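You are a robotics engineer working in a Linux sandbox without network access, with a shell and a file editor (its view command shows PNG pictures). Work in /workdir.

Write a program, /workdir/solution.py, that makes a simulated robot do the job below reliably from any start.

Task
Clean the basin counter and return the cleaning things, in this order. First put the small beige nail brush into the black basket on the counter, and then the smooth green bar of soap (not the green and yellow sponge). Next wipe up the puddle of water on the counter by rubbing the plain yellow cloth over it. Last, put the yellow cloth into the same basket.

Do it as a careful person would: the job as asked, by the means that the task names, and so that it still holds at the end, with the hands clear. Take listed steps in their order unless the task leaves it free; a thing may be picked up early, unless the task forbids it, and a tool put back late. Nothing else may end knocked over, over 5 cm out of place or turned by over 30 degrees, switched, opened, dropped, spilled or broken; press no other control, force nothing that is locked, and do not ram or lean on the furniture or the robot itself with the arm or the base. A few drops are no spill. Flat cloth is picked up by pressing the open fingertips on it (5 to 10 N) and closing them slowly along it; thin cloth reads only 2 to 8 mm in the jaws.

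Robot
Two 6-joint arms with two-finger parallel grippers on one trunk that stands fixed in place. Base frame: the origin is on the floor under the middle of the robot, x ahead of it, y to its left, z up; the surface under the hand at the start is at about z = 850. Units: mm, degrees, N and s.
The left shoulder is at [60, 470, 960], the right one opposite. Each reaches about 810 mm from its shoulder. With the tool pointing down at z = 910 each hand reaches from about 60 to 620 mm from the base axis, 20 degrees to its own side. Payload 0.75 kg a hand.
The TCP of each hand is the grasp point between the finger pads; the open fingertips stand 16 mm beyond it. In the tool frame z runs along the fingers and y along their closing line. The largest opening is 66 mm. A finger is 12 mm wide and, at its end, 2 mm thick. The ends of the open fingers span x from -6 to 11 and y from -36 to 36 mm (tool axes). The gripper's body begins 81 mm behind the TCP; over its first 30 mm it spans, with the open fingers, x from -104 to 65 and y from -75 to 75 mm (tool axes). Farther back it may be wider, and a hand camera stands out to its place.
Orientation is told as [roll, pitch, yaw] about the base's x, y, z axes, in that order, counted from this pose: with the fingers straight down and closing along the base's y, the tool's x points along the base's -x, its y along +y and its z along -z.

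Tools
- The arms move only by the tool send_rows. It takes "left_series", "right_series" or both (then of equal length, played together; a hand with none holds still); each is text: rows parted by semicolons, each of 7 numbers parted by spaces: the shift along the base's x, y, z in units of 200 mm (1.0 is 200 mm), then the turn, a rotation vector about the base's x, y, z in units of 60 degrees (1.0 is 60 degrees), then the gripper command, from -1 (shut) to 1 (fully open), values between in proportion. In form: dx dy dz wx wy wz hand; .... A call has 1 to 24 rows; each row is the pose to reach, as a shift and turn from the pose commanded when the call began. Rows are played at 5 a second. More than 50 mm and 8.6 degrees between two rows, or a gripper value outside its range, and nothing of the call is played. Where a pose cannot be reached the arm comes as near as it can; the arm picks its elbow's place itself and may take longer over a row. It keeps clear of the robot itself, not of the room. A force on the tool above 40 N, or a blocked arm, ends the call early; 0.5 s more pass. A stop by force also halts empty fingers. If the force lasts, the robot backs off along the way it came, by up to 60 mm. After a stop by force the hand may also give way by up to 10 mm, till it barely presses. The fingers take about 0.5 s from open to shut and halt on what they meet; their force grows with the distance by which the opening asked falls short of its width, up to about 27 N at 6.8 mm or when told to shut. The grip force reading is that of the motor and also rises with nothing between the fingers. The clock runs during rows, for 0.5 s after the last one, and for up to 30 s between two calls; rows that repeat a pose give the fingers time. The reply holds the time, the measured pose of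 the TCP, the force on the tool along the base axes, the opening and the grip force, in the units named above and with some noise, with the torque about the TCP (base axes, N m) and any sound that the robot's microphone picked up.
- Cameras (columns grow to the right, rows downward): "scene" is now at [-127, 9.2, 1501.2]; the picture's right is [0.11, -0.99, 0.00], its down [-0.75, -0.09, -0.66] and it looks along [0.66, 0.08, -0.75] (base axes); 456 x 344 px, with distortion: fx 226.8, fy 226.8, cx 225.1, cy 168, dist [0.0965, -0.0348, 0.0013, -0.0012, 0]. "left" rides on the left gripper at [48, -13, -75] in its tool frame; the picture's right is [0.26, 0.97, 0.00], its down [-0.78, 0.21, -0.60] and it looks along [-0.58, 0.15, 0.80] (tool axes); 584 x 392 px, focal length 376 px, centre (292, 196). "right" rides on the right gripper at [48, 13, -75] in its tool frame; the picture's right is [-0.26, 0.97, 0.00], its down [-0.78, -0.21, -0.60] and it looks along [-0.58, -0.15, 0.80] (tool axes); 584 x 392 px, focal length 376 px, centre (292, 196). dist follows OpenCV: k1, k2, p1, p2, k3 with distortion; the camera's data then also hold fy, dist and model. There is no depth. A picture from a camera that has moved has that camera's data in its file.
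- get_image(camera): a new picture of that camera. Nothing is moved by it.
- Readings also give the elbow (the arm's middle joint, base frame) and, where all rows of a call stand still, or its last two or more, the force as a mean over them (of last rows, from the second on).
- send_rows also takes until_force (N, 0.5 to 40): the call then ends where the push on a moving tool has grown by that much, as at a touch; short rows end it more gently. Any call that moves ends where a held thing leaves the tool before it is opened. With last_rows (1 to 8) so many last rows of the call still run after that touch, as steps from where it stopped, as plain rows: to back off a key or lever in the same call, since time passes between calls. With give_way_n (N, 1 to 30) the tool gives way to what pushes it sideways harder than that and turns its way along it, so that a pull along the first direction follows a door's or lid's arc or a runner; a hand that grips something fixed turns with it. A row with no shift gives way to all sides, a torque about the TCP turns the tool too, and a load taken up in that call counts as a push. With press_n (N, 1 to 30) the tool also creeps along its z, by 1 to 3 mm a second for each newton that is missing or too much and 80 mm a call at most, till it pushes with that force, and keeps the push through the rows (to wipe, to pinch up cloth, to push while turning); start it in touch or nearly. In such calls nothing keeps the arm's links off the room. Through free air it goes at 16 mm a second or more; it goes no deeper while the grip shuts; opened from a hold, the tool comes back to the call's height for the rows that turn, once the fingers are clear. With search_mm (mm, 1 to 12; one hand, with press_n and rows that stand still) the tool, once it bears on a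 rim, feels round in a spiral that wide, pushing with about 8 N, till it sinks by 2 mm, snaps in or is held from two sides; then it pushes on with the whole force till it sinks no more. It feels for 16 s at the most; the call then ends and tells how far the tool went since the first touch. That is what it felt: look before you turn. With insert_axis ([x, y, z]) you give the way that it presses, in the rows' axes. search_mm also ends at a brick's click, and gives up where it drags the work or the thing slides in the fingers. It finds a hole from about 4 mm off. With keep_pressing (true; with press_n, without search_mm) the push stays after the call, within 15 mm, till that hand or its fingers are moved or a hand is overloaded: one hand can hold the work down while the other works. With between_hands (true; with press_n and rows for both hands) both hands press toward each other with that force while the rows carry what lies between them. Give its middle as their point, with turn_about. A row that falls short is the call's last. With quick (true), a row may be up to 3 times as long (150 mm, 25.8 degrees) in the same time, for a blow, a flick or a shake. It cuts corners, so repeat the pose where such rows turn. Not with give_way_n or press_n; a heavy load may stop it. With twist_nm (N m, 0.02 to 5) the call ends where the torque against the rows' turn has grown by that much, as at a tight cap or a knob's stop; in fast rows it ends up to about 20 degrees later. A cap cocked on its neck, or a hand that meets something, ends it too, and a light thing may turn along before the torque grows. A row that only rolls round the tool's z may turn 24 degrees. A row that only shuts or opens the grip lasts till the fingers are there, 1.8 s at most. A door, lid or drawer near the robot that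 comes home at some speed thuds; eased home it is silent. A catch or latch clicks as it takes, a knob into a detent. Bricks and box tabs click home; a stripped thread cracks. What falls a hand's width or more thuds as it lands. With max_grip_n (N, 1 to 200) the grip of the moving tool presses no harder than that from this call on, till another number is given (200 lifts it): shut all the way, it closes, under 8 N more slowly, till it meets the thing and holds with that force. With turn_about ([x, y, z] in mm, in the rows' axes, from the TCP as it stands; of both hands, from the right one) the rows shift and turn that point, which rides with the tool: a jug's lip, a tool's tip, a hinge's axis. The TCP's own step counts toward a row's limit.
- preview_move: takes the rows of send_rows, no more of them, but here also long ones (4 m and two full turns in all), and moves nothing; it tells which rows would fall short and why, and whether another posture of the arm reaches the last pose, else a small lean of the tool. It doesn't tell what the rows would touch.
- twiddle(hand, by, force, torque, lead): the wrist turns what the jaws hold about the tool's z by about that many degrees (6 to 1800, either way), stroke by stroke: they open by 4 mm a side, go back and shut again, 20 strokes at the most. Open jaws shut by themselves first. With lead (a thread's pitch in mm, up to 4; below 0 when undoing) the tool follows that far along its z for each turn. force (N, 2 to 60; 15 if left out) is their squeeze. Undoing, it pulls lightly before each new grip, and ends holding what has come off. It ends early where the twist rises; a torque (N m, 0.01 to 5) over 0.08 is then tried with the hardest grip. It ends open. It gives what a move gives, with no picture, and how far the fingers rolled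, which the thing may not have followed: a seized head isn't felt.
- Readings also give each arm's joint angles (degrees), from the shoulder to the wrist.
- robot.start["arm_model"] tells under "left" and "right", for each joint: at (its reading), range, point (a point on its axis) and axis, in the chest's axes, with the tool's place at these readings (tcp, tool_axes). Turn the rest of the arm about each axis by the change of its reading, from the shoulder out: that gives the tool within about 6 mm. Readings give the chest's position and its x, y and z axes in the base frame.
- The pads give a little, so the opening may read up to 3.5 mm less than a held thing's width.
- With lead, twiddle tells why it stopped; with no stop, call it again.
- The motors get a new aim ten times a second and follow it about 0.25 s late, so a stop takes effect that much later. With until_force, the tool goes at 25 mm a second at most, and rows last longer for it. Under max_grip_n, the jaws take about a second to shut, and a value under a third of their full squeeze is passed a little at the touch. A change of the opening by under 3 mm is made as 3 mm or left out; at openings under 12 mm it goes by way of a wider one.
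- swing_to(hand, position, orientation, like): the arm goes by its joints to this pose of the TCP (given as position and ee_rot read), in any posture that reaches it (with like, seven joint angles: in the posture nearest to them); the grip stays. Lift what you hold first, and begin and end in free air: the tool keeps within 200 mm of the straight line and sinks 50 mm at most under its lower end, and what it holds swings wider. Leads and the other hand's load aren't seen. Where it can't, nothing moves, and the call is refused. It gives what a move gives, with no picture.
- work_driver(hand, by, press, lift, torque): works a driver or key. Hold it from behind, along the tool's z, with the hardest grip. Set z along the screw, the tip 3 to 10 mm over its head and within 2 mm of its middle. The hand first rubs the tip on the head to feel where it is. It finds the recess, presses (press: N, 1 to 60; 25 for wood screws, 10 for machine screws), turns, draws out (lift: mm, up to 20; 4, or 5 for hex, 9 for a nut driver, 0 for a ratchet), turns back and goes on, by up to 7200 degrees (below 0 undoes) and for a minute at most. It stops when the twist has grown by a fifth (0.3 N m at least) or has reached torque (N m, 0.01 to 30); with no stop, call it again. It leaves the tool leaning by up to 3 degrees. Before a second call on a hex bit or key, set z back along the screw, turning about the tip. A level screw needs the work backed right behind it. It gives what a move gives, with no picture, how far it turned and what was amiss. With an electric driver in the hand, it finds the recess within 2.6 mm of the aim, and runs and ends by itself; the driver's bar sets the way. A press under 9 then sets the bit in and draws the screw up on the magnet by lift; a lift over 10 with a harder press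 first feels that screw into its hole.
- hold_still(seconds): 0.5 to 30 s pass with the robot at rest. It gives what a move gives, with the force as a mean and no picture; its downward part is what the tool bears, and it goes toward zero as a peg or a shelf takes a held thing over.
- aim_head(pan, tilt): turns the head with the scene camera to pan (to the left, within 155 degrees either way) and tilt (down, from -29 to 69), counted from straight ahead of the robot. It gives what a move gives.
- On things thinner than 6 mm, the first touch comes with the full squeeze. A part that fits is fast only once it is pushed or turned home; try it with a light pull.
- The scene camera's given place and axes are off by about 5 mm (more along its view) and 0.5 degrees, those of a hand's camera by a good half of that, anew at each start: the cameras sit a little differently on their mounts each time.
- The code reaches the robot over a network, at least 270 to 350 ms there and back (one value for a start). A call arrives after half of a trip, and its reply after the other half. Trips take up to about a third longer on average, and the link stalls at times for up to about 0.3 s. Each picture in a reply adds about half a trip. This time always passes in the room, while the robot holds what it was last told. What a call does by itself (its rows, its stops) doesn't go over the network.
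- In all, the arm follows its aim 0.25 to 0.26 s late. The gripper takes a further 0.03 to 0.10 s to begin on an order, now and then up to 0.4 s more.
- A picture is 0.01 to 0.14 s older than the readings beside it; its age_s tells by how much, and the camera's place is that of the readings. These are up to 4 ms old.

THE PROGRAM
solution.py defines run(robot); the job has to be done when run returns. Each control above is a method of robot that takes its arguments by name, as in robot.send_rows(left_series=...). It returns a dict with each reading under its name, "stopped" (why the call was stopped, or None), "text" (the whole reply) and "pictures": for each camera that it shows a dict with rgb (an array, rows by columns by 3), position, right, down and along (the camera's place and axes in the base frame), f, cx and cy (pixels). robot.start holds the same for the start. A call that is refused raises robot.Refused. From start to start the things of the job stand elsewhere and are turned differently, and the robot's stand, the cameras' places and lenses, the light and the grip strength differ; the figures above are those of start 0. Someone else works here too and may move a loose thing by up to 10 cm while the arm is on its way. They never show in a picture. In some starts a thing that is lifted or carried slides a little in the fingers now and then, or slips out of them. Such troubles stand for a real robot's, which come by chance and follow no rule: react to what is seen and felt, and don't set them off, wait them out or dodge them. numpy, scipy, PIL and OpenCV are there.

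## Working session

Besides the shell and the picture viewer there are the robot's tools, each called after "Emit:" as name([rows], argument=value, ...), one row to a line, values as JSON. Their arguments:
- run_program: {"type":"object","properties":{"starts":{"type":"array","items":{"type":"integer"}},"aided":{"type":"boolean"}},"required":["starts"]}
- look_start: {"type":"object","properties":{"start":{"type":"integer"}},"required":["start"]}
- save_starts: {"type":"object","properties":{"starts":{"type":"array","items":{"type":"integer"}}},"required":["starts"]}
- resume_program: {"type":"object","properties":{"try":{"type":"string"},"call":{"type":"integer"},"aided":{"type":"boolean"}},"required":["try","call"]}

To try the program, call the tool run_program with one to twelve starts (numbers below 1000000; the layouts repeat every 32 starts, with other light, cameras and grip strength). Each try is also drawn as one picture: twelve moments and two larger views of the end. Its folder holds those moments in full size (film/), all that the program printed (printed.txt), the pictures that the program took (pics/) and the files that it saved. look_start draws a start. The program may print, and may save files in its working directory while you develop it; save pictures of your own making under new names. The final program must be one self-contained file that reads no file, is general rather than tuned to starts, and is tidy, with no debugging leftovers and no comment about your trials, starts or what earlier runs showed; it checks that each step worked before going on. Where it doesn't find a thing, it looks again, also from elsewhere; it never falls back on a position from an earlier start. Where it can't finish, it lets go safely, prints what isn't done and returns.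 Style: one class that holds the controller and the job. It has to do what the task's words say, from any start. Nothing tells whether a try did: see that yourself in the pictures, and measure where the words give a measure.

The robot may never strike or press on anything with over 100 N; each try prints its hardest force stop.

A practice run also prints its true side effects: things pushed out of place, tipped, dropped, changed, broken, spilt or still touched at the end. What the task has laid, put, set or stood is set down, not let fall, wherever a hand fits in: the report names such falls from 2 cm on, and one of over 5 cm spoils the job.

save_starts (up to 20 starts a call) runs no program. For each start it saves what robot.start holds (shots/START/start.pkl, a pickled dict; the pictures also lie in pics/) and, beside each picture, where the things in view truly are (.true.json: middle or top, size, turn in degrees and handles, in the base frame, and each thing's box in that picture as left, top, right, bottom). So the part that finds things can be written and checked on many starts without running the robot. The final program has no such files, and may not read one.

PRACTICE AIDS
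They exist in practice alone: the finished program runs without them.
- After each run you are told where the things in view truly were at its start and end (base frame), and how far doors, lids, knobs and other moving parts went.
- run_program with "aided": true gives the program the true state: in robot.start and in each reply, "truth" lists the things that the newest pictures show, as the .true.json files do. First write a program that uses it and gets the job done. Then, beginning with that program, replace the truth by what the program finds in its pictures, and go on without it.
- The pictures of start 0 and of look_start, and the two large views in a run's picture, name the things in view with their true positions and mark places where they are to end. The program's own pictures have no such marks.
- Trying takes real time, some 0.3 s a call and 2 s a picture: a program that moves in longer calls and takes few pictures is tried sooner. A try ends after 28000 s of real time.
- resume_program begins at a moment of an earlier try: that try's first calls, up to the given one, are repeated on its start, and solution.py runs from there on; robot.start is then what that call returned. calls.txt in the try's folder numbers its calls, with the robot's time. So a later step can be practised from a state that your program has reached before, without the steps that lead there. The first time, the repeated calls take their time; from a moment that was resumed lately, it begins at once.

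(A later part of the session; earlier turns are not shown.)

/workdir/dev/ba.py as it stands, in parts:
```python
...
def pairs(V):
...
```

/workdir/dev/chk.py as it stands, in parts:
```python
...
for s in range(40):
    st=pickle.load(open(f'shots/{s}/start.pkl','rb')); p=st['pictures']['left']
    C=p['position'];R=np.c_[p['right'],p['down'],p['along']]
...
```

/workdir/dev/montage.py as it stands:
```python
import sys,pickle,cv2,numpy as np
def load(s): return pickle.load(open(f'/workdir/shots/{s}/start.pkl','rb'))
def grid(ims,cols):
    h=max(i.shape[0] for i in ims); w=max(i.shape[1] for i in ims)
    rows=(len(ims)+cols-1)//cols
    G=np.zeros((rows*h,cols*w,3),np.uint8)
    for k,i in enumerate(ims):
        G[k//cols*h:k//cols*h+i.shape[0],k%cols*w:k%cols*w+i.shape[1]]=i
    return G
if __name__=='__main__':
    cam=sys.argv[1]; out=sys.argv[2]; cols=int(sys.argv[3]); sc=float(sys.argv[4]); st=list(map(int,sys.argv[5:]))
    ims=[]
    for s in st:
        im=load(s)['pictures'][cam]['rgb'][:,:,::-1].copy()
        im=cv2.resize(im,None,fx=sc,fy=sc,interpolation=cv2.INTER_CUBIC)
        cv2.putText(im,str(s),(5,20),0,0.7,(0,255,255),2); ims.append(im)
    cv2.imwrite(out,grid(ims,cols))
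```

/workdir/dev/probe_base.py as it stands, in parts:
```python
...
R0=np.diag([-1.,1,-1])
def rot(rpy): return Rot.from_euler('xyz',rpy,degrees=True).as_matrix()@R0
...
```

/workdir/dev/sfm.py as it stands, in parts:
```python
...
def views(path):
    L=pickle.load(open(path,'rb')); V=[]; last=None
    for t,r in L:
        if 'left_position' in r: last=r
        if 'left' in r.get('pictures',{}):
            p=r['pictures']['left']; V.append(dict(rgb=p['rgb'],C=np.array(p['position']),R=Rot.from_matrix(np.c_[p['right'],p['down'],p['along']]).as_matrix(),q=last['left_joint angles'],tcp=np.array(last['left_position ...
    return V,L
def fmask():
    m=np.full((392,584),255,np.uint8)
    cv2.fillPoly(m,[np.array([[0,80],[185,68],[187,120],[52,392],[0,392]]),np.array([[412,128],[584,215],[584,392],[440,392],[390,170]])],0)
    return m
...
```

```bash
cd /workdir; cat > dev/kin.py <<'E'
import sys; sys.path.insert(0,'dev')
from ba import *
J6=[0,1,3,4,5,6]
class Arm:
    def __init__(s,st):
        m=st['arm_model']['left']; s.at=np.array(m['at'])[J6]; s.p=np.array(m['point'])[J6]+[0,0,960]; s.a=np.array(m['axis'])[J6]; s.a/=np.linalg.norm(s.a,axis=1)[:,None]
        s.tcp=np.array(m['tcp'])+[0,0,960]; s.R=Rot.from_matrix(np.array(m['tool_axes']).T).as_matrix()
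    def fk(s,q):
        q=np.atleast_2d(q); n=len(q); R=np.tile(np.eye(3),(n,1,1)); t=np.zeros((n,3)); P=[];A=[]
        for i in range(6):
            P.append(R@s.p[i]+t); A.append(R@s.a[i])
            r=Rot.from_rotvec(np.outer(q[:,i]-s.at[i],s.a[i]),degrees=True).as_matrix()
            t=t+np.einsum('nij,nj->ni',R,s.p[i]-r@s.p[i]); R=R@r
        return R@s.tcp+t,R@s.R,np.stack(P,1),np.stack(A,1)
def hit(C,R,uv,z=850):
    d=np.einsum('nij,nj->ni',R,np.c_[(uv-[292,196])/376,np.ones(len(uv))]); return (C+d*((z-C[:,2])/d[:,2])[:,None])[:,:2]
def gravity(arm,Q):
    T,R,P,A=arm.fk(Q)
    pts=[((P[:,1]+P[:,2])/2,.8,1),((P[:,2]+P[:,4])/2,.75,2),((P[:,4]*.55+T*.45),.9,4)]
    tau=np.zeros((len(Q),6))
    for c,m,upto in pts:
        for i in range(upto+1): tau[:,i]+=np.einsum('ni,ni->n',A[:,i],np.cross(c-P[:,i],[0,0,-9.81*m]))/1000
    return tau
def blobs(v):
    f=cv2.GaussianBlur(v['rgb'].astype(np.float32),(0,0),.6)+4
    a=np.log(f[...,0]/f[...,1]); b=np.log(f[...,2]/f[...,1]); m=fmask()>0
    a-=np.median(a[m]); b-=np.median(b[m])
    k=((a>.22)&(b>-.55)&(a<.7)&(f[...,0]>70)).astype(np.uint8); k=cv2.morphologyEx(k,cv2.MORPH_OPEN,np.ones((5,5)))
    n,l,st,c=cv2.connectedComponentsWithStats(k); out=[]
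    for i in range(1,n):
        d=cv2.dilate((l==i).astype(np.uint8),np.ones((7,7)))>0
        if st[i,4]>1000 and m[d].all() and not(d[0].any() or d[-1].any() or d[:,0].any() or d[:,-1].any()): out.append(c[i]+.5)
    return out
if __name__=='__main__':
  for s in sys.argv[1:]:
    V,L=views(s+'/log.pkl'); n=len(V); arm=Arm(L[0][1]); Q=np.array([v['q'] for v in V])[:,J6]
    C0=np.array([v['C'] for v in V]);R0=np.array([v['R'] for v in V]); T0=np.array([v['tcp'] for v in V])
    Tq,Rq,_,_=arm.fk(Q); print(s,'fk err',np.abs(Tq-T0).max(0))
    tau=gravity(arm,Q)
    truth={t['name']:t for t in L[0][1]['truth']}; B=np.array(truth['nail brush']['centre'])
    BI=[];BU=[]
    for i,v in enumerate(V):
        for c in blobs(v):
            if np.linalg.norm(hit(C0[[i]],R0[[i]],c[None],877)[0]-B[:2])<70: BI.append(i);BU.append(c)
    BU=np.array(BU).reshape(-1,2)
    def pose(x):
        T,R,_,_=arm.fk(Q+x[:6]+tau*x[6:12]); dR=R@Rq.transpose(0,2,1)
        C=T+np.einsum('nij,nj->ni',dR,C0-Tq)+R@x[12:15]+x[18:21]
        return C,dR@R0@Rot.from_rotvec(x[15:18],degrees=True).as_matrix(),T+x[18:21],dR
    X,M=pickle.load(open(s+'/ba.pkl','rb'))
    x=np.zeros(21)
    sig=np.r_[[5]*6,[.5]*6,[3]*3,[.3]*3,[3]*3]
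    for it in range(2):
        I=M[:,0].astype(int);J=M[:,1].astype(int)
        def res(x):
            C,R,_,_=pose(x); return np.r_[(hit(C[I],R[I],M[:,2:4])-hit(C[J],R[J],M[:,4:6])).ravel()/.5,(hit(C[BI],R[BI],BU,877)-B[:2]).ravel()/2]
        full=lambda x:np.r_[res(x)/np.sqrt(1+abs(res(x))),x/sig*3]
        o=least_squares(full,x); x=o.x
        if it==0:
            C,R,_,_=pose(x); M=pairs([dict(v,C=c,R=r) for v,c,r in zip(V,C,R)])
    r=res(x); C,R,T,dR=pose(x)
    np.set_printoptions(precision=2)
    print(len(M),'resid',np.median(abs(r[:2*len(M)]))*.5,np.percentile(abs(r[:2*len(M)]),90)*.5,'brush',len(BI),np.abs(r[2*len(M):]).mean()*2)
    print(' dq',x[:6],'k',x[6:12],'cam',x[12:18],'base',x[18:])
    np.set_printoptions(precision=1)
    print(' tcp err',(T-Tq)[[2,9,21,22]].tolist().__repr__()[:0],*(T-Tq)[[2,9,21,22]],'rot',Rot.from_matrix(dR[2]).as_rotvec(degrees=True))
    pickle.dump((x,M,C,R),open(s+'/kin.pkl','wb'))
E
OMP_NUM_THREADS=1 python3 dev/kin.py runs/005_start31 runs/005_start16 runs/004_start0 runs/004_start32 > dev/a.txt & OMP_NUM_THREADS=1 python3 dev/kin.py runs/005_start1 runs/005_start19  runs/004_start64 > dev/b.txt; wait; cat dev/a.txt dev/b.txt
```

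```text
runs/005_start31 fk err [0.4 0.6 0.5]
4873 resid 0.19485014339312556 0.568952425834027 brush 0 nan
 dq [ 1.39 -0.04 -0.58  0.62 -0.95  4.12] k [ 0.    0.    0.12  0.15 -0.09 -0.  ] cam [ 2.37  1.46 -0.16  0.14 -0.06 -0.15] base [ 0.    0.   -0.26]
 tcp err  [-1.4 -9.6  0.6] [ -2.3 -15.5   1. ] [ 0.4 -8.2  0.6] [ -5.6 -10.    0.6] rot [-1.1 -0.6  2.8]
runs/005_start16 fk err [0.6 0.5 0.6]
6050 resid 0.3221381760452289 1.0648319518054905 brush 2 2.4759564914484713
 dq [ 1.96  0.04 -0.84 -6.6  -0.54  0.69] k [ 0.    0.    0.17 -0.13 -0.16 -0.  ] cam [ 1.53 -2.08  2.33 -0.11  0.09  0.14] base [-0.16  0.42  1.04]
 tcp err  [ 9.5 10.   3.2] [4.7 1.6 5.6] [ 9.5 12.7  3.2] [10.   4.2  3.3] rot [ 5.2 -4.  -1.9]
runs/004_start0 fk err [0.3 0.5 0.7]
4756 resid 0.19024080272288302 0.5172588234263797 brush 6 0.5448950327100922
 dq [ 0.12  0.11 -0.03 -0.48 -1.41 -0.91] k [ 0.   -0.   -0.06  0.16  0.21  0.  ] cam [-0.64 -0.86 -3.81  0.15  0.11 -0.13] base [-0.38  0.23  0.34]
 tcp err  [ 5.4 -1.9  1.2] [ 4.9 -1.8  2.4] [ 5.6 -1.3  1.3] [ 4.3 -3.7  1. ] rot [-0.4 -1.6 -1.1]
runs/004_start32 fk err [0.4 0.7 0.7]
4686 resid 0.1429980943982514 0.38223201457450945 brush 6 0.5458978824393483
 dq [ 0.23  0.13 -0.29 -0.46 -1.35 -0.33] k [0.   0.   0.   0.1  0.06 0.  ] cam [ 0.   -1.64 -3.03  0.16 -0.04 -0.02] base [-0.16  0.03 -0.28]
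 tcp err  [ 5.2 -2.6  0.5] [ 4.8 -2.9  1.2] [ 5.6 -1.8  0.8] [ 3.9 -4.4  0.3] rot [-0.4 -1.5 -0.6]
runs/005_start1 fk err [0.4 0.5 0.6]
3913 resid 0.21094591139262775 0.67607018664728 brush 2 6.593083534552321
 dq [-0.55  0.21 -1.02  2.73 -3.44  0.46] k [ 0.   -0.02  0.1   0.31 -0.11  0.  ] cam [ 0.29  0.19 -0.92  0.03  0.02  0.01] base [-0.49  0.42 -1.57]
 tcp err  [  8.9 -12.7   1.7] [10.7 -8.8  3.9] [ 10.1 -12.4   1.9] [  5.2 -14.6   1.7] rot [-4.3 -2.   1.3]
runs/005_start19 fk err [0.4 0.6 0.6]
6356 resid 0.20359519100932744 0.610019908529091 brush 7 2.716208988609846
 dq [ 1.67  0.64  0.25 -3.75  0.65  1.62] k [ 0.   -0.03 -0.05 -0.18 -0.21 -0.  ] cam [ 1.13  0.43  6.85 -0.34 -0.2   0.03] base [ 1.58 -0.56  4.16]
 tcp err  [2.9 4.5 1.8] [-0.7 -2.7  1.5] [2.8 6.3 2.2] [2.3 2.5 1.4] rot [ 3.8 -0.9 -0.4]
runs/004_start64 fk err [0.5 0.5 0.5]
4701 resid 0.11413830889500787 0.32334742130840366 brush 6 0.543433137574965
 dq [ 0.23  0.08 -0.16 -0.47 -1.39 -0.4 ] k [-0.   -0.   -0.01  0.12  0.08  0.  ] cam [-1.61 -1.47  0.26  0.   -0.07 -0.15] base [-0.04  0.1   0.44]
 tcp err  [ 5.2 -2.3  1.1] [ 4.7 -2.8  2.3] [ 5.5 -1.7  1.3] [ 3.9 -4.2  1.1] rot [-0.3 -1.5 -0.7]/workdir/dev/kin.py:63: RuntimeWarning: Mean of empty slice.
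  print(len(M),'resid',np.median(abs(r[:2*len(M)]))*.5,np.percentile(abs(r[:2*len(M)]),90)*.5,'brush',len(BI),np.abs(r[2*len(M):]).mean()*2)
numpy/_core/_methods.py:144: RuntimeWarning: invalid value encountered in scalar divide
  ret = ret.dtype.type(ret / rcount)
```

```bash
cd /workdir; cat > dev/fric.py <<'E'
import sys; sys.path.insert(0,'dev')
from kin import *
from probe_base import rot
poses=[([300,330,1120],[0,0,0]),([300,330,1040],[0,0,0]),([260,250,1040],[0,0,0]),([340,250,1040],[0,0,0]),([420,250,1040],[0,0,0]),([420,330,1040],[0,0,0]),
         ([500,330,1020],[0,0,0]),([500,280,980],[0,0,0]),([560,280,980],[0,-15,0]),([480,300,1050],[0,0,40]),([480,300,1050],[0,0,80]),([480,300,1050],[0,0,0]),([480,300,1050],[0,0,-40]),([480,300,1050],[0,0,-80]),
         ([400,300,1050],[0,0,-40]),([350,300,1050],[0,20,0]),([350,300,1050],[0,-15,0]),([350,300,1050],[15,0,0]),([350,300,1050],[-15,0,0]),([300,380,1000],[0,0,0]),([250,380,1000],[0,0,0]),([300,200,1000],[0,0,0]),([300,330,1120],[0,0,0]),([300,330,1180],[0,0,0])]
def ik(arm,p,R,q):
    def f(q):
        T,Rq,_,_=arm.fk(q); return np.r_[T[0]-p,Rot.from_matrix(Rq[0]@R.T).as_rotvec()*200]
    return least_squares(f,q).x
for s in sys.argv[1:]:
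    L=pickle.load(open(s+'/log.pkl','rb')); arm=Arm(L[0][1]); mv=[r for t,r in L if 'left_position' in r]
    cp=np.array(mv[0]['left_position']); cR=rot(mv[0]['left_ee_rot'])
    np.set_printoptions(precision=2)
    D=[];E=[]
    for (P,e),a,b in zip(poses,mv,mv[1:]):
        cp=cp+P-np.array(a['left_position']); cR=rot(e)@rot(a['left_ee_rot']).T@cR
        q=np.array(b['left_joint angles'])[J6]; q0=np.array(a['left_joint angles'])[J6]
        qc=ik(arm,cp,cR,q); D.append(q-q0);E.append(qc-q)
        if s==sys.argv[1]: print((q-q0).round(1),'lag',qc-q,'cart',(cp-b['left_position']).round(1),'F',b['left_wrist_force'])
    D=np.array(D);E=np.array(E)
    print(s,'up',np.array([np.median(E[D[:,i]>2,i]) for i in range(6)]),'down',np.array([np.median(E[D[:,i]<-2,i]) for i in range(6)]))
E
python3 dev/fric.py runs/005_start31 runs/005_start16 runs/004_start0 runs/004_start32 runs/005_start1 runs/005_start19
```

```text
[ 36.8  -2.6  14.5  -0.3 -12.8  36.8] lag [-0.45  0.57  0.4   0.32 -0.43 -0.29] cart [ 2.2 -0.2 -4.5] F [1.2, 0.8, 7.9]
[ -0.4   0.1  16.2   0.3 -15.7  -0.3] lag [-0.45  0.54  0.34  0.32 -0.42 -0.33] cart [ 0.9  0.3 -4.6] F [2.4, -3.1, 7.6]
[17.2  3.1 -2.1  0.  -0.3 17.1] lag [-0.29  0.67 -0.68  0.55 -0.42 -0.09] cart [ 3.2 -4.   0.3] F [-7.8, 10.0, -4.6]
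[ -9.3  11.1 -12.9   0.2   0.8  -8.8] lag [-0.24  0.85 -1.16  0.52  0.12 -0.44] cart [ 3.7 -2.9  0.8] F [-12.7, 7.9, -7.0]
[ -6.6  12.9 -16.5  -0.1   3.9  -6.9] lag [-0.35  0.97 -1.84  0.46  0.72 -0.49] cart [ 4.8 -1.7  2.3] F [-15.7, 8.0, -8.9]
[-10.4  -5.1   8.1   0.   -1.5 -10.3] lag [-0.2  -0.87 -0.76  0.36  0.12 -0.46] cart [ 1.3 -0.1  9.7] F [18.2, -7.9, 5.9]
[ -3.5  12.  -16.    0.    1.3  -3.8] lag [-0.3   0.83 -1.79  0.42  0.68 -0.34] cart [ 5.  -0.7  2.8] F [-19.5, 4.8, -8.3]
[ 5.2  5.6 -0.1  0.  -4.8  5.4] lag [ 0.14  0.99 -1.77  0.3   0.85 -0.03] cart [ 3.1 -3.5  0.6] F [-7.6, 3.6, 1.5]
[  0.2   2.5  -1.9  -6.  -13.    1.2] lag [-0.02  0.65 -1.73  0.11  0.36 -0.04] cart [ 5.2 -2.6  4.5] F [-19.1, 8.3, -4.4]
[-0.3 -5.1 -3.9  4.8 24.  38.3] lag [-0.51 -2.11 -0.73  0.68  0.02 -0.1 ] cart [-0.3  1.6 20.6] F [-1.3, 0.3, -9.6]
[ 0.  -2.4  0.  -0.9  0.4 40.3] lag [-0.37 -2.43  0.34  0.74 -0.74 -0.04] cart [-2.5  1.4 17.1] F [13.4, -5.0, 0.3]
[ -1.6  -0.3  -0.6   4.2   1.9 -80.9] lag [-0.47 -0.31 -1.13  0.69  0.6  -0.43] cart [1.1 1.1 8.4] F [-5.5, 1.6, -6.2]
[  0.1   0.    0.6  -1.1  -1.6 -40.2] lag [ 0.09 -0.2  -0.27 -0.03  0.06 -0.22] cart [ 0.  -0.6  2.7] F [7.0, -2.3, 6.0]
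[  0.4   0.    1.8  -0.1  -1.5 -39.9] lag [ 0.31 -0.5  -0.53 -0.81  0.22  0.  ] cart [0.2 0.3 6.7] F [14.5, -5.2, 8.3]
[  5.  -13.7  19.2  -1.9  -4.4  44.7] lag [ 0.38 -1.73  0.3  -0.19 -0.14  0.35] cart [-3.4 -0.2 10. ] F [16.7, -7.3, 6.3]
[-0.1 -0.1 -0.6  8.3 15.6 40.7] lag [-0.39  0.27 -0.21  0.45  0.22  0.09] cart [ 0.9  0.3 -0.2] F [-3.9, 0.3, -0.4]
[  8.4 -16.8  21.7 -15.6 -32.1   9.7] lag [-0.1  -1.   -0.08  0.04 -0.23 -0.21] cart [-0.6  0.7  6.6] F [12.7, -7.9, 4.9]
[  2.7  10.9 -14.   -3.8  21.9   0.2] lag [-0.36  0.39 -0.83  0.13  0.19 -0.24] cart [ 3.1 -0.3  1.6] F [-11.3, 9.5, -8.1]
[-15.1  -6.7   9.5  25.3 -15.4 -15.8] lag [-0.69 -1.08  0.01  1.01  0.12 -0.85] cart [-1.1  1.4  7.1] F [14.4, -6.8, 5.5]
[ -2.5 -11.9  18.2 -12.4  -2.1  -1.7] lag [-0.54 -0.53 -0.11  0.14 -0.1  -0.5 ] cart [1.3 1.7 3.1] F [12.4, -6.2, 4.3]
[ 4.5 -8.8  7.1 -0.9  1.4  5.3] lag [ 0.1  -0.2   0.14  0.1  -0.09 -0.08] cart [-0.6 -0.4  0.5] F [13.4, -4.4, 1.8]
[ 24.   28.1 -26.5  -0.6  -1.3  23.6] lag [-0.13  0.92 -1.01  0.64  0.27 -0.19] cart [ 1.7 -4.4 -0.2] F [-10.0, 12.6, -6.6]
[-17.4 -12.6  -7.2   0.5  22.2 -17.2] lag [-0.72 -1.37 -0.48  0.65  0.07 -0.68] cart [-1.3  2.6  9.6] F [0.6, -1.1, -9.1]
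[ -1.    0.  -15.4   0.3  11.7  -0.8] lag [-0.81  0.19 -0.57  0.61  0.24 -0.74] cart [1.8 1.3 1.8] F [-7.9, 4.3, -13.4]
runs/005_start31 up [-0.11  0.84  0.08  0.69  0.2  -0.08] down [-0.35 -1.04 -0.83  0.12 -0.12 -0.44]
runs/005_start16 up [0.25 0.55 0.09 0.15 0.41 0.41] down [-0.04 -0.99 -1.12 -0.41 -0.1  -0.11]
runs/004_start0 up [ 0.26  0.67 -0.02  0.29  0.64  0.21] down [ 0.06 -0.89 -1.34 -0.45  0.   -0.09]
runs/004_start32 up [-0.01  0.51  0.06  0.19  0.37 -0.02] down [-0.12 -0.93 -1.17 -0.34 -0.16 -0.17]
runs/005_start1 up [-0.06  0.56 -0.02  0.41  0.37 -0.05] down [-0.29 -1.12 -1.07 -0.02  0.04 -0.44]
runs/005_start19 up [ 0.23  0.78 -0.24  0.21  0.49  0.21] down [-0.1  -0.72 -1.14 -0.39 -0.25 -0.2 ]
```

```bash
cd /workdir; ls runs/005_start1/film; python3 -c "
import cv2,glob
for f in sorted(glob.glob('runs/005_start1/film/*'))[-4:]+['runs/005_start1/film.png']: print(f,cv2.imread(f).shape)"
```

```text
00_0s.png
01_6s.png
02_13s.png
03_19s.png
04_25s.png
05_32s.png
06_43s.png
07_48s.png
08_55s.png
09_60s.png
10_60s.png
11_61s.png
runs/005_start1/film/08_55s.png (400, 640, 3)
runs/005_start1/film/09_60s.png (400, 640, 3)
runs/005_start1/film/10_60s.png (400, 640, 3)
runs/005_start1/film/11_61s.png (400, 640, 3)
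runs/005_start1/film.png (1000, 1280, 3)
```

View /workdir/runs/005_start1/film.png

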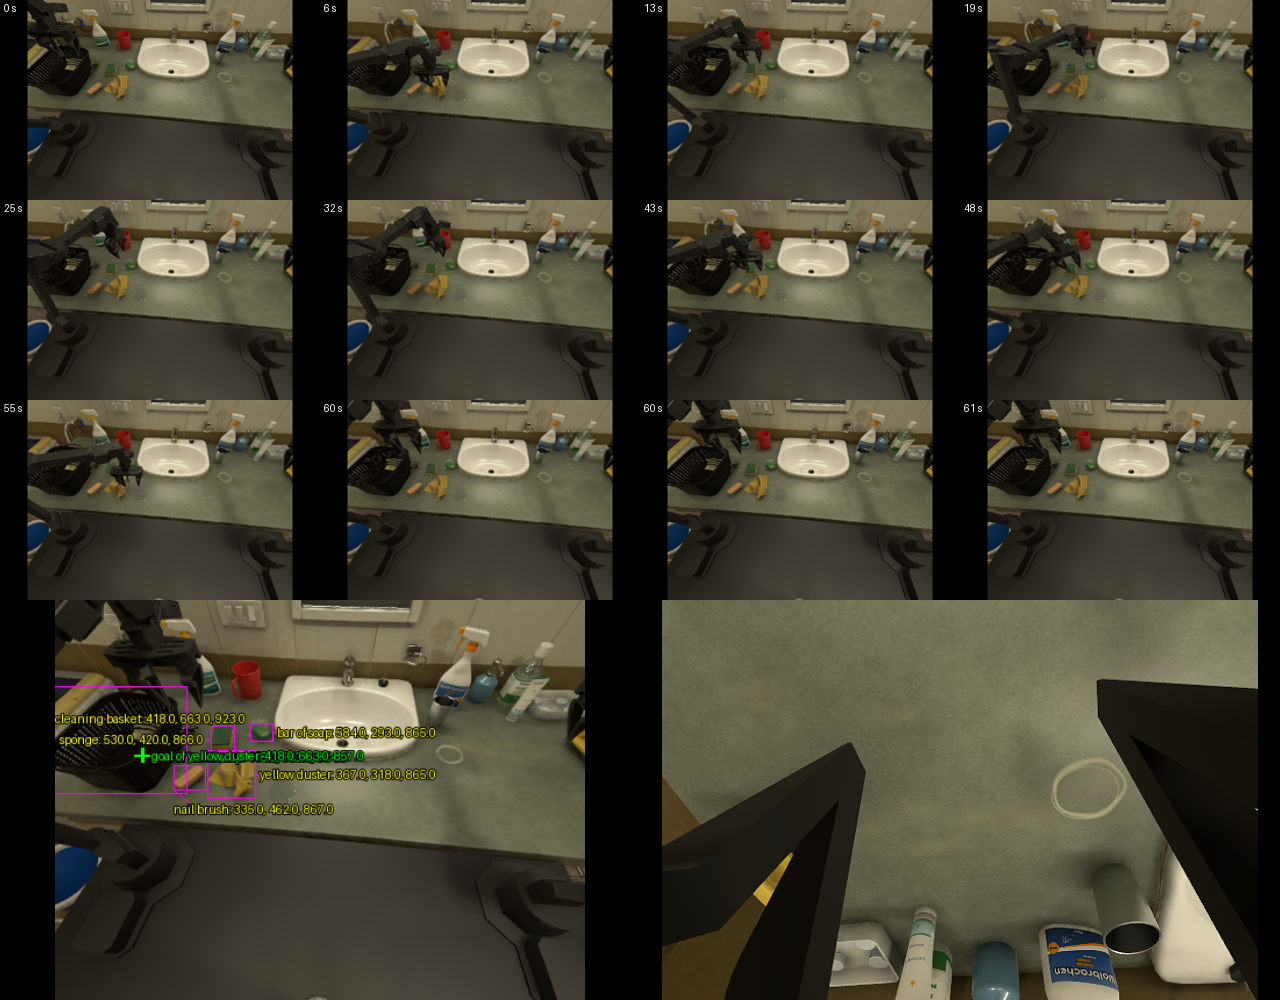

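```bash
cd /workdir; cat > dev/core.py <<'E'
import numpy as np, pickle, time, cv2
from scipy.spatial.transform import Rotation as Rot
from scipy.optimize import least_squares
DOWN=np.diag([-1.,1,-1]); J6=[0,1,3,4,5,6]
def rv(v): return Rot.from_rotvec(v,degrees=True).as_matrix()
def tool(yaw=0,pitch=0,roll=0): return rv([0,0,yaw])@rv([0,-pitch,0])@rv([roll,0,0])@DOWN
class Core:
    def __init__(s,robot):
        s.r=robot; s.last=robot.start; s.log=[('start',robot.start)]; s.g={'left':1.,'right':1.}; s.arm={}
        s.out=open('moves.txt','w')
        for h,m in robot.start['arm_model'].items():
            a=np.array(m['axis'])[J6]; o=np.array(robot.start['chest position'])
            s.arm[h]=dict(at=np.array(m['at'])[J6],p=np.array(m['point'])[J6]+o,a=a/np.linalg.norm(a,axis=1)[:,None],tcp=m['tcp']+o,R=Rot.from_matrix(np.array(m['tool_axes']).T).as_matrix(),range=np.array(m['range'])[J6])
    def fk(s,q,h='left'):
        m=s.arm[h]; R=np.eye(3); t=np.zeros(3); P=[];A=[]
        for p,a,r in zip(m['p'],m['a'],rv(m['a']*(q-m['at'])[:,None])):
            P.append(R@p+t); A.append(R@a); t=t+R@(p-r@p); R=R@r
        return R@m['tcp']+t,R@m['R'],np.array(P),np.array(A)
    def q(s,h='left'): return np.array(s.last[h+'_joint angles'])[J6]
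    def ik(s,p,R,h='left'):
        q=s.arm[h]['at'].copy()
        for i in range(60):
            t,r,P,A=s.fk(q,h); e=np.r_[p-t,Rot.from_matrix(R@r.T).as_rotvec()*200]
            if np.linalg.norm(e)<.05: break
            J=np.r_[np.cross(A,t-P).T,A.T*200]
            d=np.degrees(np.linalg.solve(J.T@J+25*np.eye(6),J.T@e)); q=q+d*min(1,25/abs(d).max())
        else: return None
        q[5]=(q[5]+180)%360-180
        g=s.arm[h]['range']
        return q if (q>g[:,0]+2).all() and (q<g[:,1]-2).all() and q[2]>25 else None
    def keep(s,tag,rep):
        s.log.append((tag,rep))
        if 'left_position' in rep: s.last=rep
        return rep
    def pos(s,h='left'): return np.array(s.last[h+'_position'])
    def R(s,h='left'): return Rot.from_euler('xyz',s.last[h+'_ee_rot'],degrees=True).as_matrix()@DOWN
    def show(s,tag,h='left'):
        l=s.last
        print(len(s.log)-1,tag,l['clock'],l[h+'_position'],l[h+'_ee_rot'],'F',l[h+'_wrist_force'],'w',l[h+'_gripper_width'],l[h+'_finger_force'],l[h+'_joint angles'],l['stopped'],[x for x in l['text'].split('\n') if not x.startswith(('left_','right_','chest','head','clock')) and 'allow a turn' not in x],file=s.out,flush=True)
    def rows(s,rows,h='left',tag='rows',**kw):
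        txt=';'.join(' '.join('%.5f'%v for v in np.r_[np.array(r[:3])/200,np.array(r[3:6])/60,r[6] if len(r)>6 else s.g[h]]) for r in rows)
        rep=s.keep(tag,s.r.send_rows(**{h+'_series':txt},**kw)); s.show(tag,h); return rep
    def move(s,p,R,h='left',step=30,tag='move',times=1,**kw):
        p=np.array(p,float); q1=s.ik(p,R,h)
        if q1 is None: print('unreachable',p,file=s.out); return False
        for _ in range(times):
            q0=s.q(h); p0=s.pos(h); R0=s.fk(q0,h)[1]
            turn=sum(Rot.from_matrix(s.fk(q0+(q1-q0)*(k+1)/8,h)[1]@s.fk(q0+(q1-q0)*k/8,h)[1].T).magnitude() for k in range(8))
            n=int(max(np.linalg.norm(p-p0)/step,np.degrees(turn)/6.5))+1
            path=[(p0+(p-p0)*k/n,s.fk(q0+(q1-q0)*k/n,h)[1]) for k in list(range(1,n+1))+[n]]
            for i in range(0,len(path),22):
                part=path[i:i+22]
                r=s.rows([np.r_[a-p0,Rot.from_matrix(b@R0.T).as_rotvec(degrees=True)] for a,b in part],h,tag,**kw); p0,R0=part[-1]
                if r['stopped']: return False
        return True
    def grip(s,g,n=3,h='left',**kw):
        s.g[h]=g; return s.rows([np.zeros(6)]*n,h,'grip',**kw)
    def img(s,c,tag=None): return s.keep(tag or 'img '+c,s.r.get_image(camera=c))
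    def head(s,pan,tilt): return s.keep('head',s.r.aim_head(pan=pan,tilt=tilt))
    def save(s): pickle.dump(s.log,open('log.pkl','wb'))
E
cat dev/core.py > solution.py; cat >> solution.py <<'E'
def run(robot):
    p=Core(robot); T={t['name']:t for t in robot.start['truth'] if 'centre' in t}
    try:
        B=np.array(T['nail brush']['centre']); S=np.array(T['bar of soap']['centre']); K=np.array(T['cleaning basket']['centre']); C=np.array(T['yellow duster']['centre']); W=C+[-35,-150,-15]
        p.move([330,100,1080],tool(0))
        p.move([350,-200,1120],tool(90,35),'right'); p.img('right')
        p.move([330,100,1080],tool(90)); p.img('right')
        p.head(55,40); p.img('scene')
        p.move([200,300,1100],tool(0)); p.img('scene')
        p.move(W+[0,-200,200],tool(90,0),'right'); p.img('right')
        p.move(W+[-100,-150,170],tool(50,0),'right'); p.img('right')
        p.move(W+[0,-230,100],tool(90,20),'right'); p.img('right')
        p.move([300,-470,1158],tool(0),'right')
        p.move([B[0]-60,B[1]-40,1100],tool(0))
        p.move(B+[-60,-40,110],tool(0)); p.img('left')
        p.move(B+[-120,-60,90],tool(20,20)); p.img('left')
        p.move([B[0]-60,B[1]-60,1050],tool(0))
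        p.move(S+[-100,30,80],tool(-15,20)); p.img('left')
        p.move([300,400,1200],tool(0,10)); p.img('scene')
        a=np.degrees(np.arctan2(K[1]-470,K[0]-60)); u=np.array([np.cos(np.radians(a)),np.sin(np.radians(a)),0])
        for back,z,pit in ((200,1220,0),(130,1160,0),(60,1100,0)):
            p.move(np.r_[(K-u*back)[:2],z],tool(a,pit)); p.img('left')
        p.img('scene')
    finally: p.save()
E
cat > dev/show.py <<'E'
import pickle,sys,cv2,numpy as np
sys.path.insert(0,'/workdir/dev')
from montage import grid
run=sys.argv[1]; cols=int(sys.argv[2]); sc=float(sys.argv[3]); sel=sys.argv[4:]
L=pickle.load(open(run+'/log.pkl','rb')); ims=[]
for i,(t,r) in enumerate(L):
    for c,p in r.get('pictures',{}).items():
        if i==0 or (sel and c not in sel and str(i) not in sel and not any('-' in x and int(x.split('-')[0])<=i<=int(x.split('-')[1]) for x in sel)): continue
        im=p['rgb'][:,:,::-1].copy()
        if c=='scene': im=cv2.resize(im,(520,392),interpolation=cv2.INTER_CUBIC)
        im=(255*(im/255.)**.75).astype(np.uint8)
        im=cv2.resize(im,None,fx=sc,fy=sc,interpolation=cv2.INTER_AREA if sc<1 else cv2.INTER_CUBIC)
        cv2.putText(im,f'{i} {t}',(3,14),0,.45,(0,255,255),1); ims.append(im)
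cv2.imwrite('/workdir/dev/m1.png',grid(ims,cols))
E
```

```text
(no output)
```

Emit:
run_program(starts=[64], aided=true)

```text
start 64: the program ran to its end; ended at 59 s after 33 calls; force stops 0; side effects: none; picture: runs/006_start64/film.png
truly, at the start (base frame, mm): nail brush middle [363.0, 419.0, 867.0], turned -179.0 degrees; bar of soap middle [643.0, 248.0, 865.0], turned -154.0 degrees; yellow duster middle [417.0, 268.0, 865.0], its own corners [[361.0, 261.0, 851.0], [428.0, 270.0, 851.0], [545.0, 247.0, 852.0], [392.0, 368.0, 852.0]], 42% lying open; cleaning basket middle [423.0, 671.0, 923.0], turned -20.0 degrees; sponge middle [580.0, 370.0, 866.0]
truly, at the end (base frame, mm): nail brush middle [363.0, 419.0, 867.0], turned -179.0 degrees; cleaning basket top [423.0, 671.0, 854.0], turned -20.0 degrees; bar of soap middle [643.0, 248.0, 865.0], turned -154.0 degrees; yellow duster middle [417.0, 268.0, 865.0], its own corners [[361.0, 261.0, 851.0], [428.0, 270.0, 851.0], [545.0, 247.0, 852.0], [392.0, 368.0, 852.0]], 42% lying open; cleaning basket middle [423.0, 671.0, 923.0], turned -20.0 degrees; checked cloth middle [302.0, 730.0, 871.0], its own corners [[401.0, 797.0, 867.0], [316.0, 608.0, 855.0], [288.0, 638.0, 858.0], [381.0, 813.0, 904.0]], 44% lying open; sponge middle [580.0, 370.0, 866.0]
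truly, parts that move: top left drawer slides from 0 (shut) to 420 (open) mm: 0 at the start, 0 to 0 on the way, 0 at the end; glass spray trigger turns from 0 (shut) to 20 (open) degrees: -0 at the start, -0 to -0 on the way, -0 at the end
```

```bash
cd /workdir; cut -c1-200 runs/006_start64/moves.txt | grep -v "None \[\]$"; python3 dev/show.py runs/006_start64 3 0.9
```

```text
(no output)
```

View /workdir/dev/m1.png

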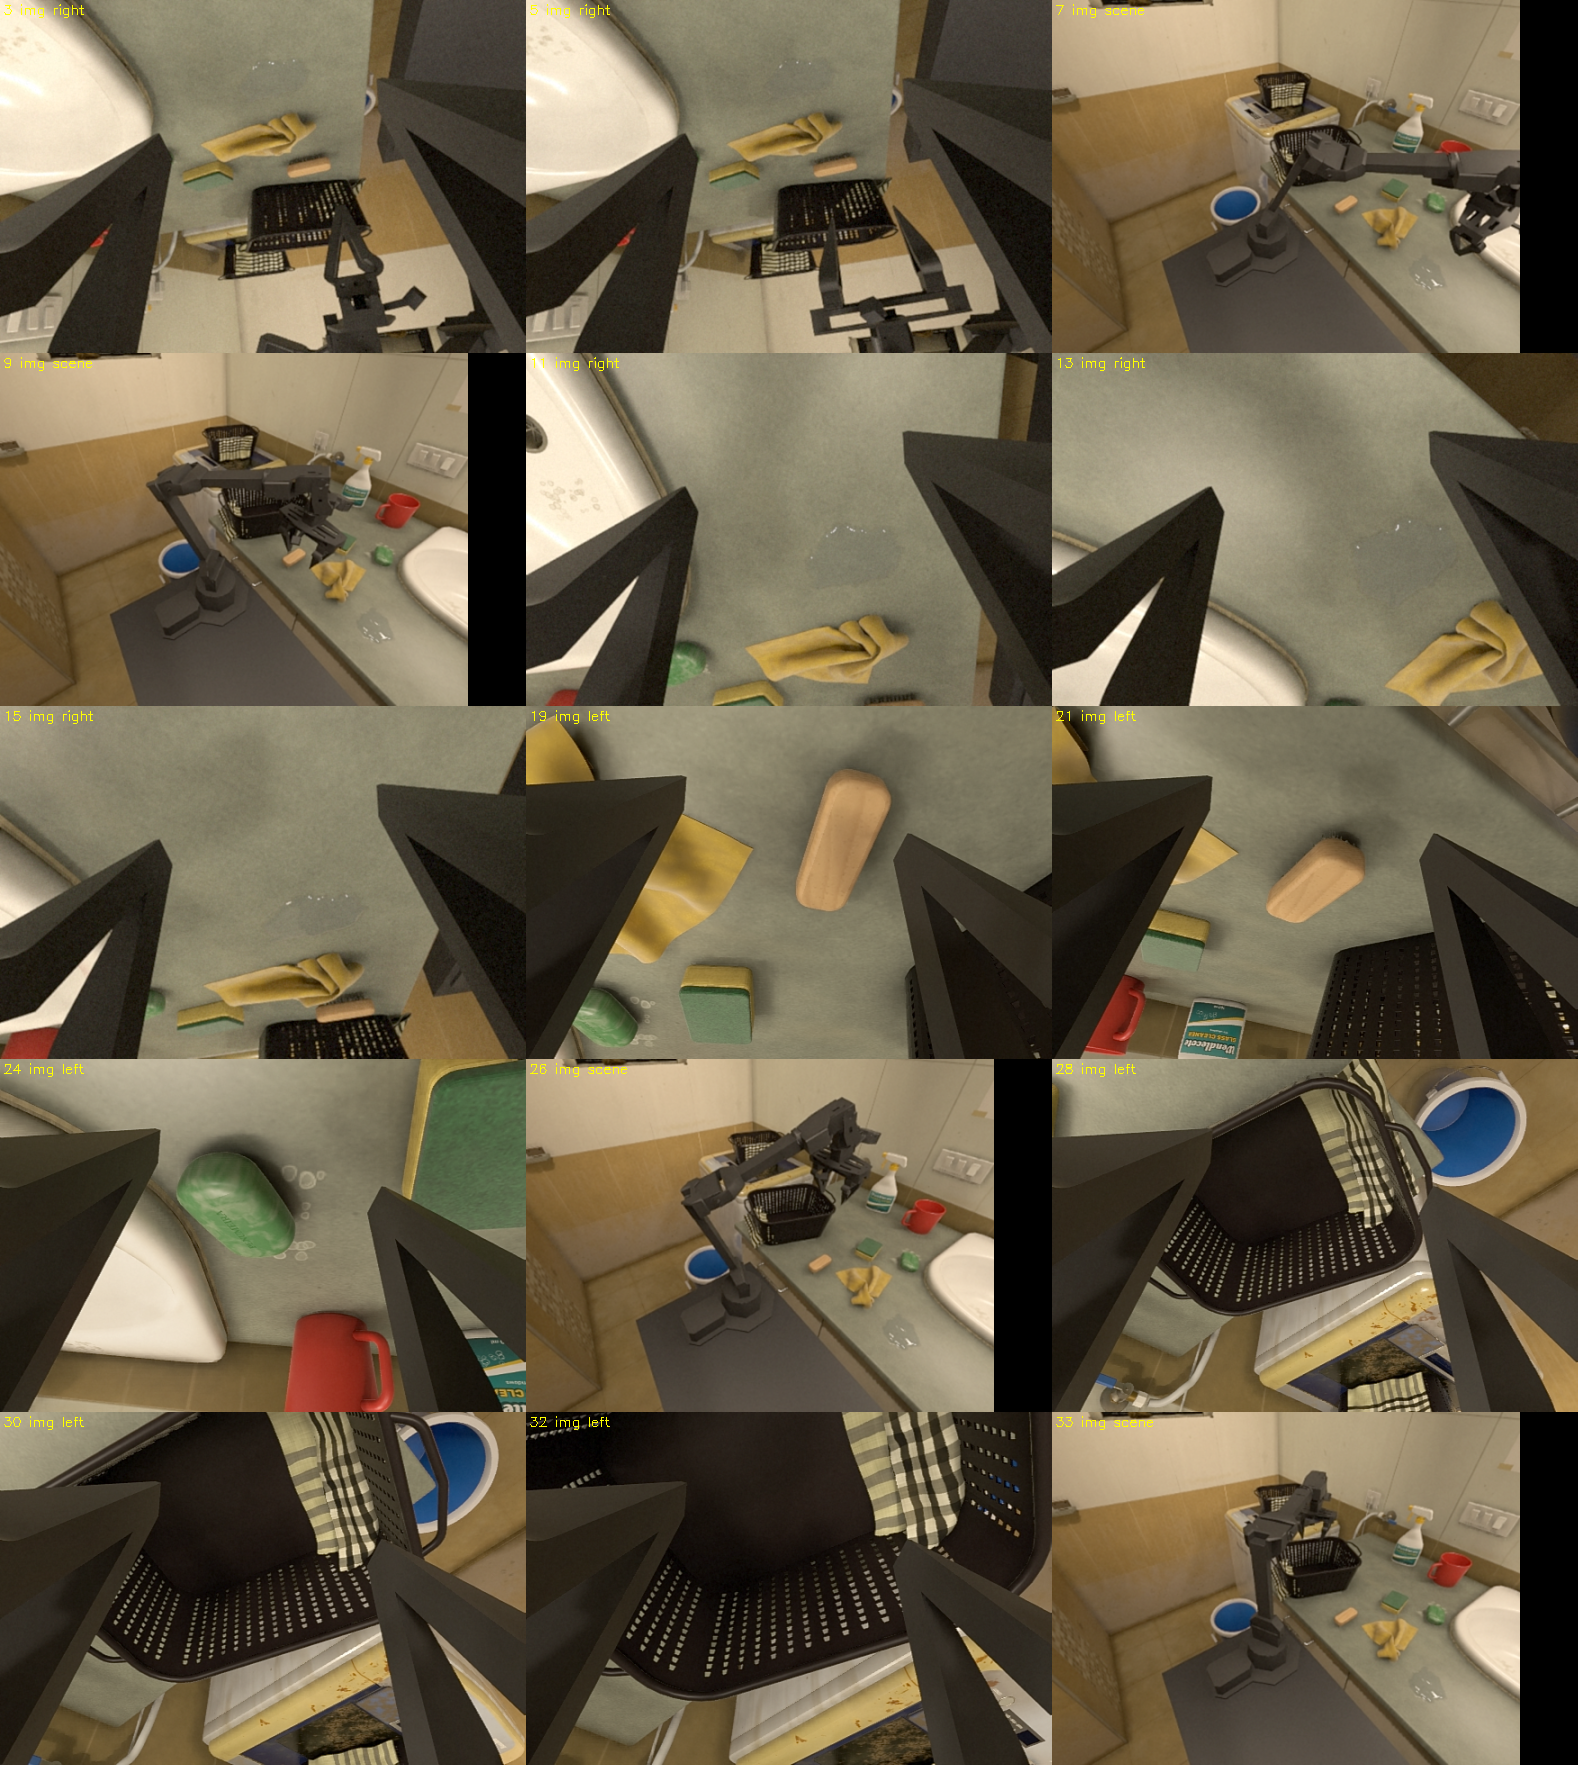

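```bash
cd /workdir; cat > dev/col.py <<'E'
import sys,json; sys.path.insert(0,'dev')
from sfm import *
import matplotlib; matplotlib.use('Agg'); import matplotlib.pyplot as plt
fig,ax=plt.subplots(2,2,figsize=(13,11))
cols={'nail brush':'r','bar of soap':'g','yellow duster':'y','sponge':'b'}
for row,cam in enumerate(['left','scene']):
  for s in range(40):
    p=pickle.load(open(f'shots/{s}/start.pkl','rb'))['pictures'][cam]
    f=cv2.GaussianBlur(p['rgb'].astype(np.float32),(0,0),1 if cam=='left' else .5)+3
    F=np.dstack([np.log(f[...,0]/f[...,1]),np.log(f[...,2]/f[...,1]),np.log(f[...,1])])
    h,w=F.shape[:2]; v,u=np.mgrid[:h,:w]; d=((u-p['cx'])/p['f'])[...,None]*p['right']+((v-p['cy'])/p['f'])[...,None]*p['down']+p['along']
    X=p['position']+d*((850-p['position'][2])/d[...,2])[...,None]
    m=(X[...,0]>280)&(X[...,0]<700)&(X[...,1]>100)&(X[...,1]<500)&(d[...,2]<0)
    if cam=='left': m&=fmask()>0
    m&=f[...,1]>45
    ref=np.median(F[m],0); F-=ref
    if s<8: print(cam,s,ref.round(2).tolist())
    k=F[m][::400 if cam=='left' else 50]; ax[row,0].plot(k[:,0],k[:,1],'k.',ms=1); 
    for t in json.load(open(f'shots/{s}/pics/000_{cam}.true.json'))['things']:
        if t['name'] in cols and 'box' in t:
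            l,tp,r,b=t['box']; cx,cy=(l+r)/2,(tp+b)/2; rad=min(r-l,b-tp)*.22
            mm=(np.hypot(u-cx,v-cy)<rad)&((fmask()>0) if cam=='left' else True)
            k=F[mm]; k=k[::max(1,len(k)//25)]
            ax[row,0].plot(k[:,0],k[:,1],cols[t['name']]+'.',ms=2); ax[row,1].plot(k[:,0],k[:,2],cols[t['name']]+'.',ms=2)
for a in ax.ravel(): a.grid()
plt.tight_layout(); plt.savefig('dev/m1.png',dpi=85)
E
python3 dev/col.py
```

```text
Traceback (most recent call last):
  File "/workdir/dev/col.py", line 3, in <module>
    import matplotlib; matplotlib.use('Agg'); import matplotlib.pyplot as plt
    ^^^^^^^^^^^^^^^^^
ModuleNotFoundError: No module named 'matplotlib'
```

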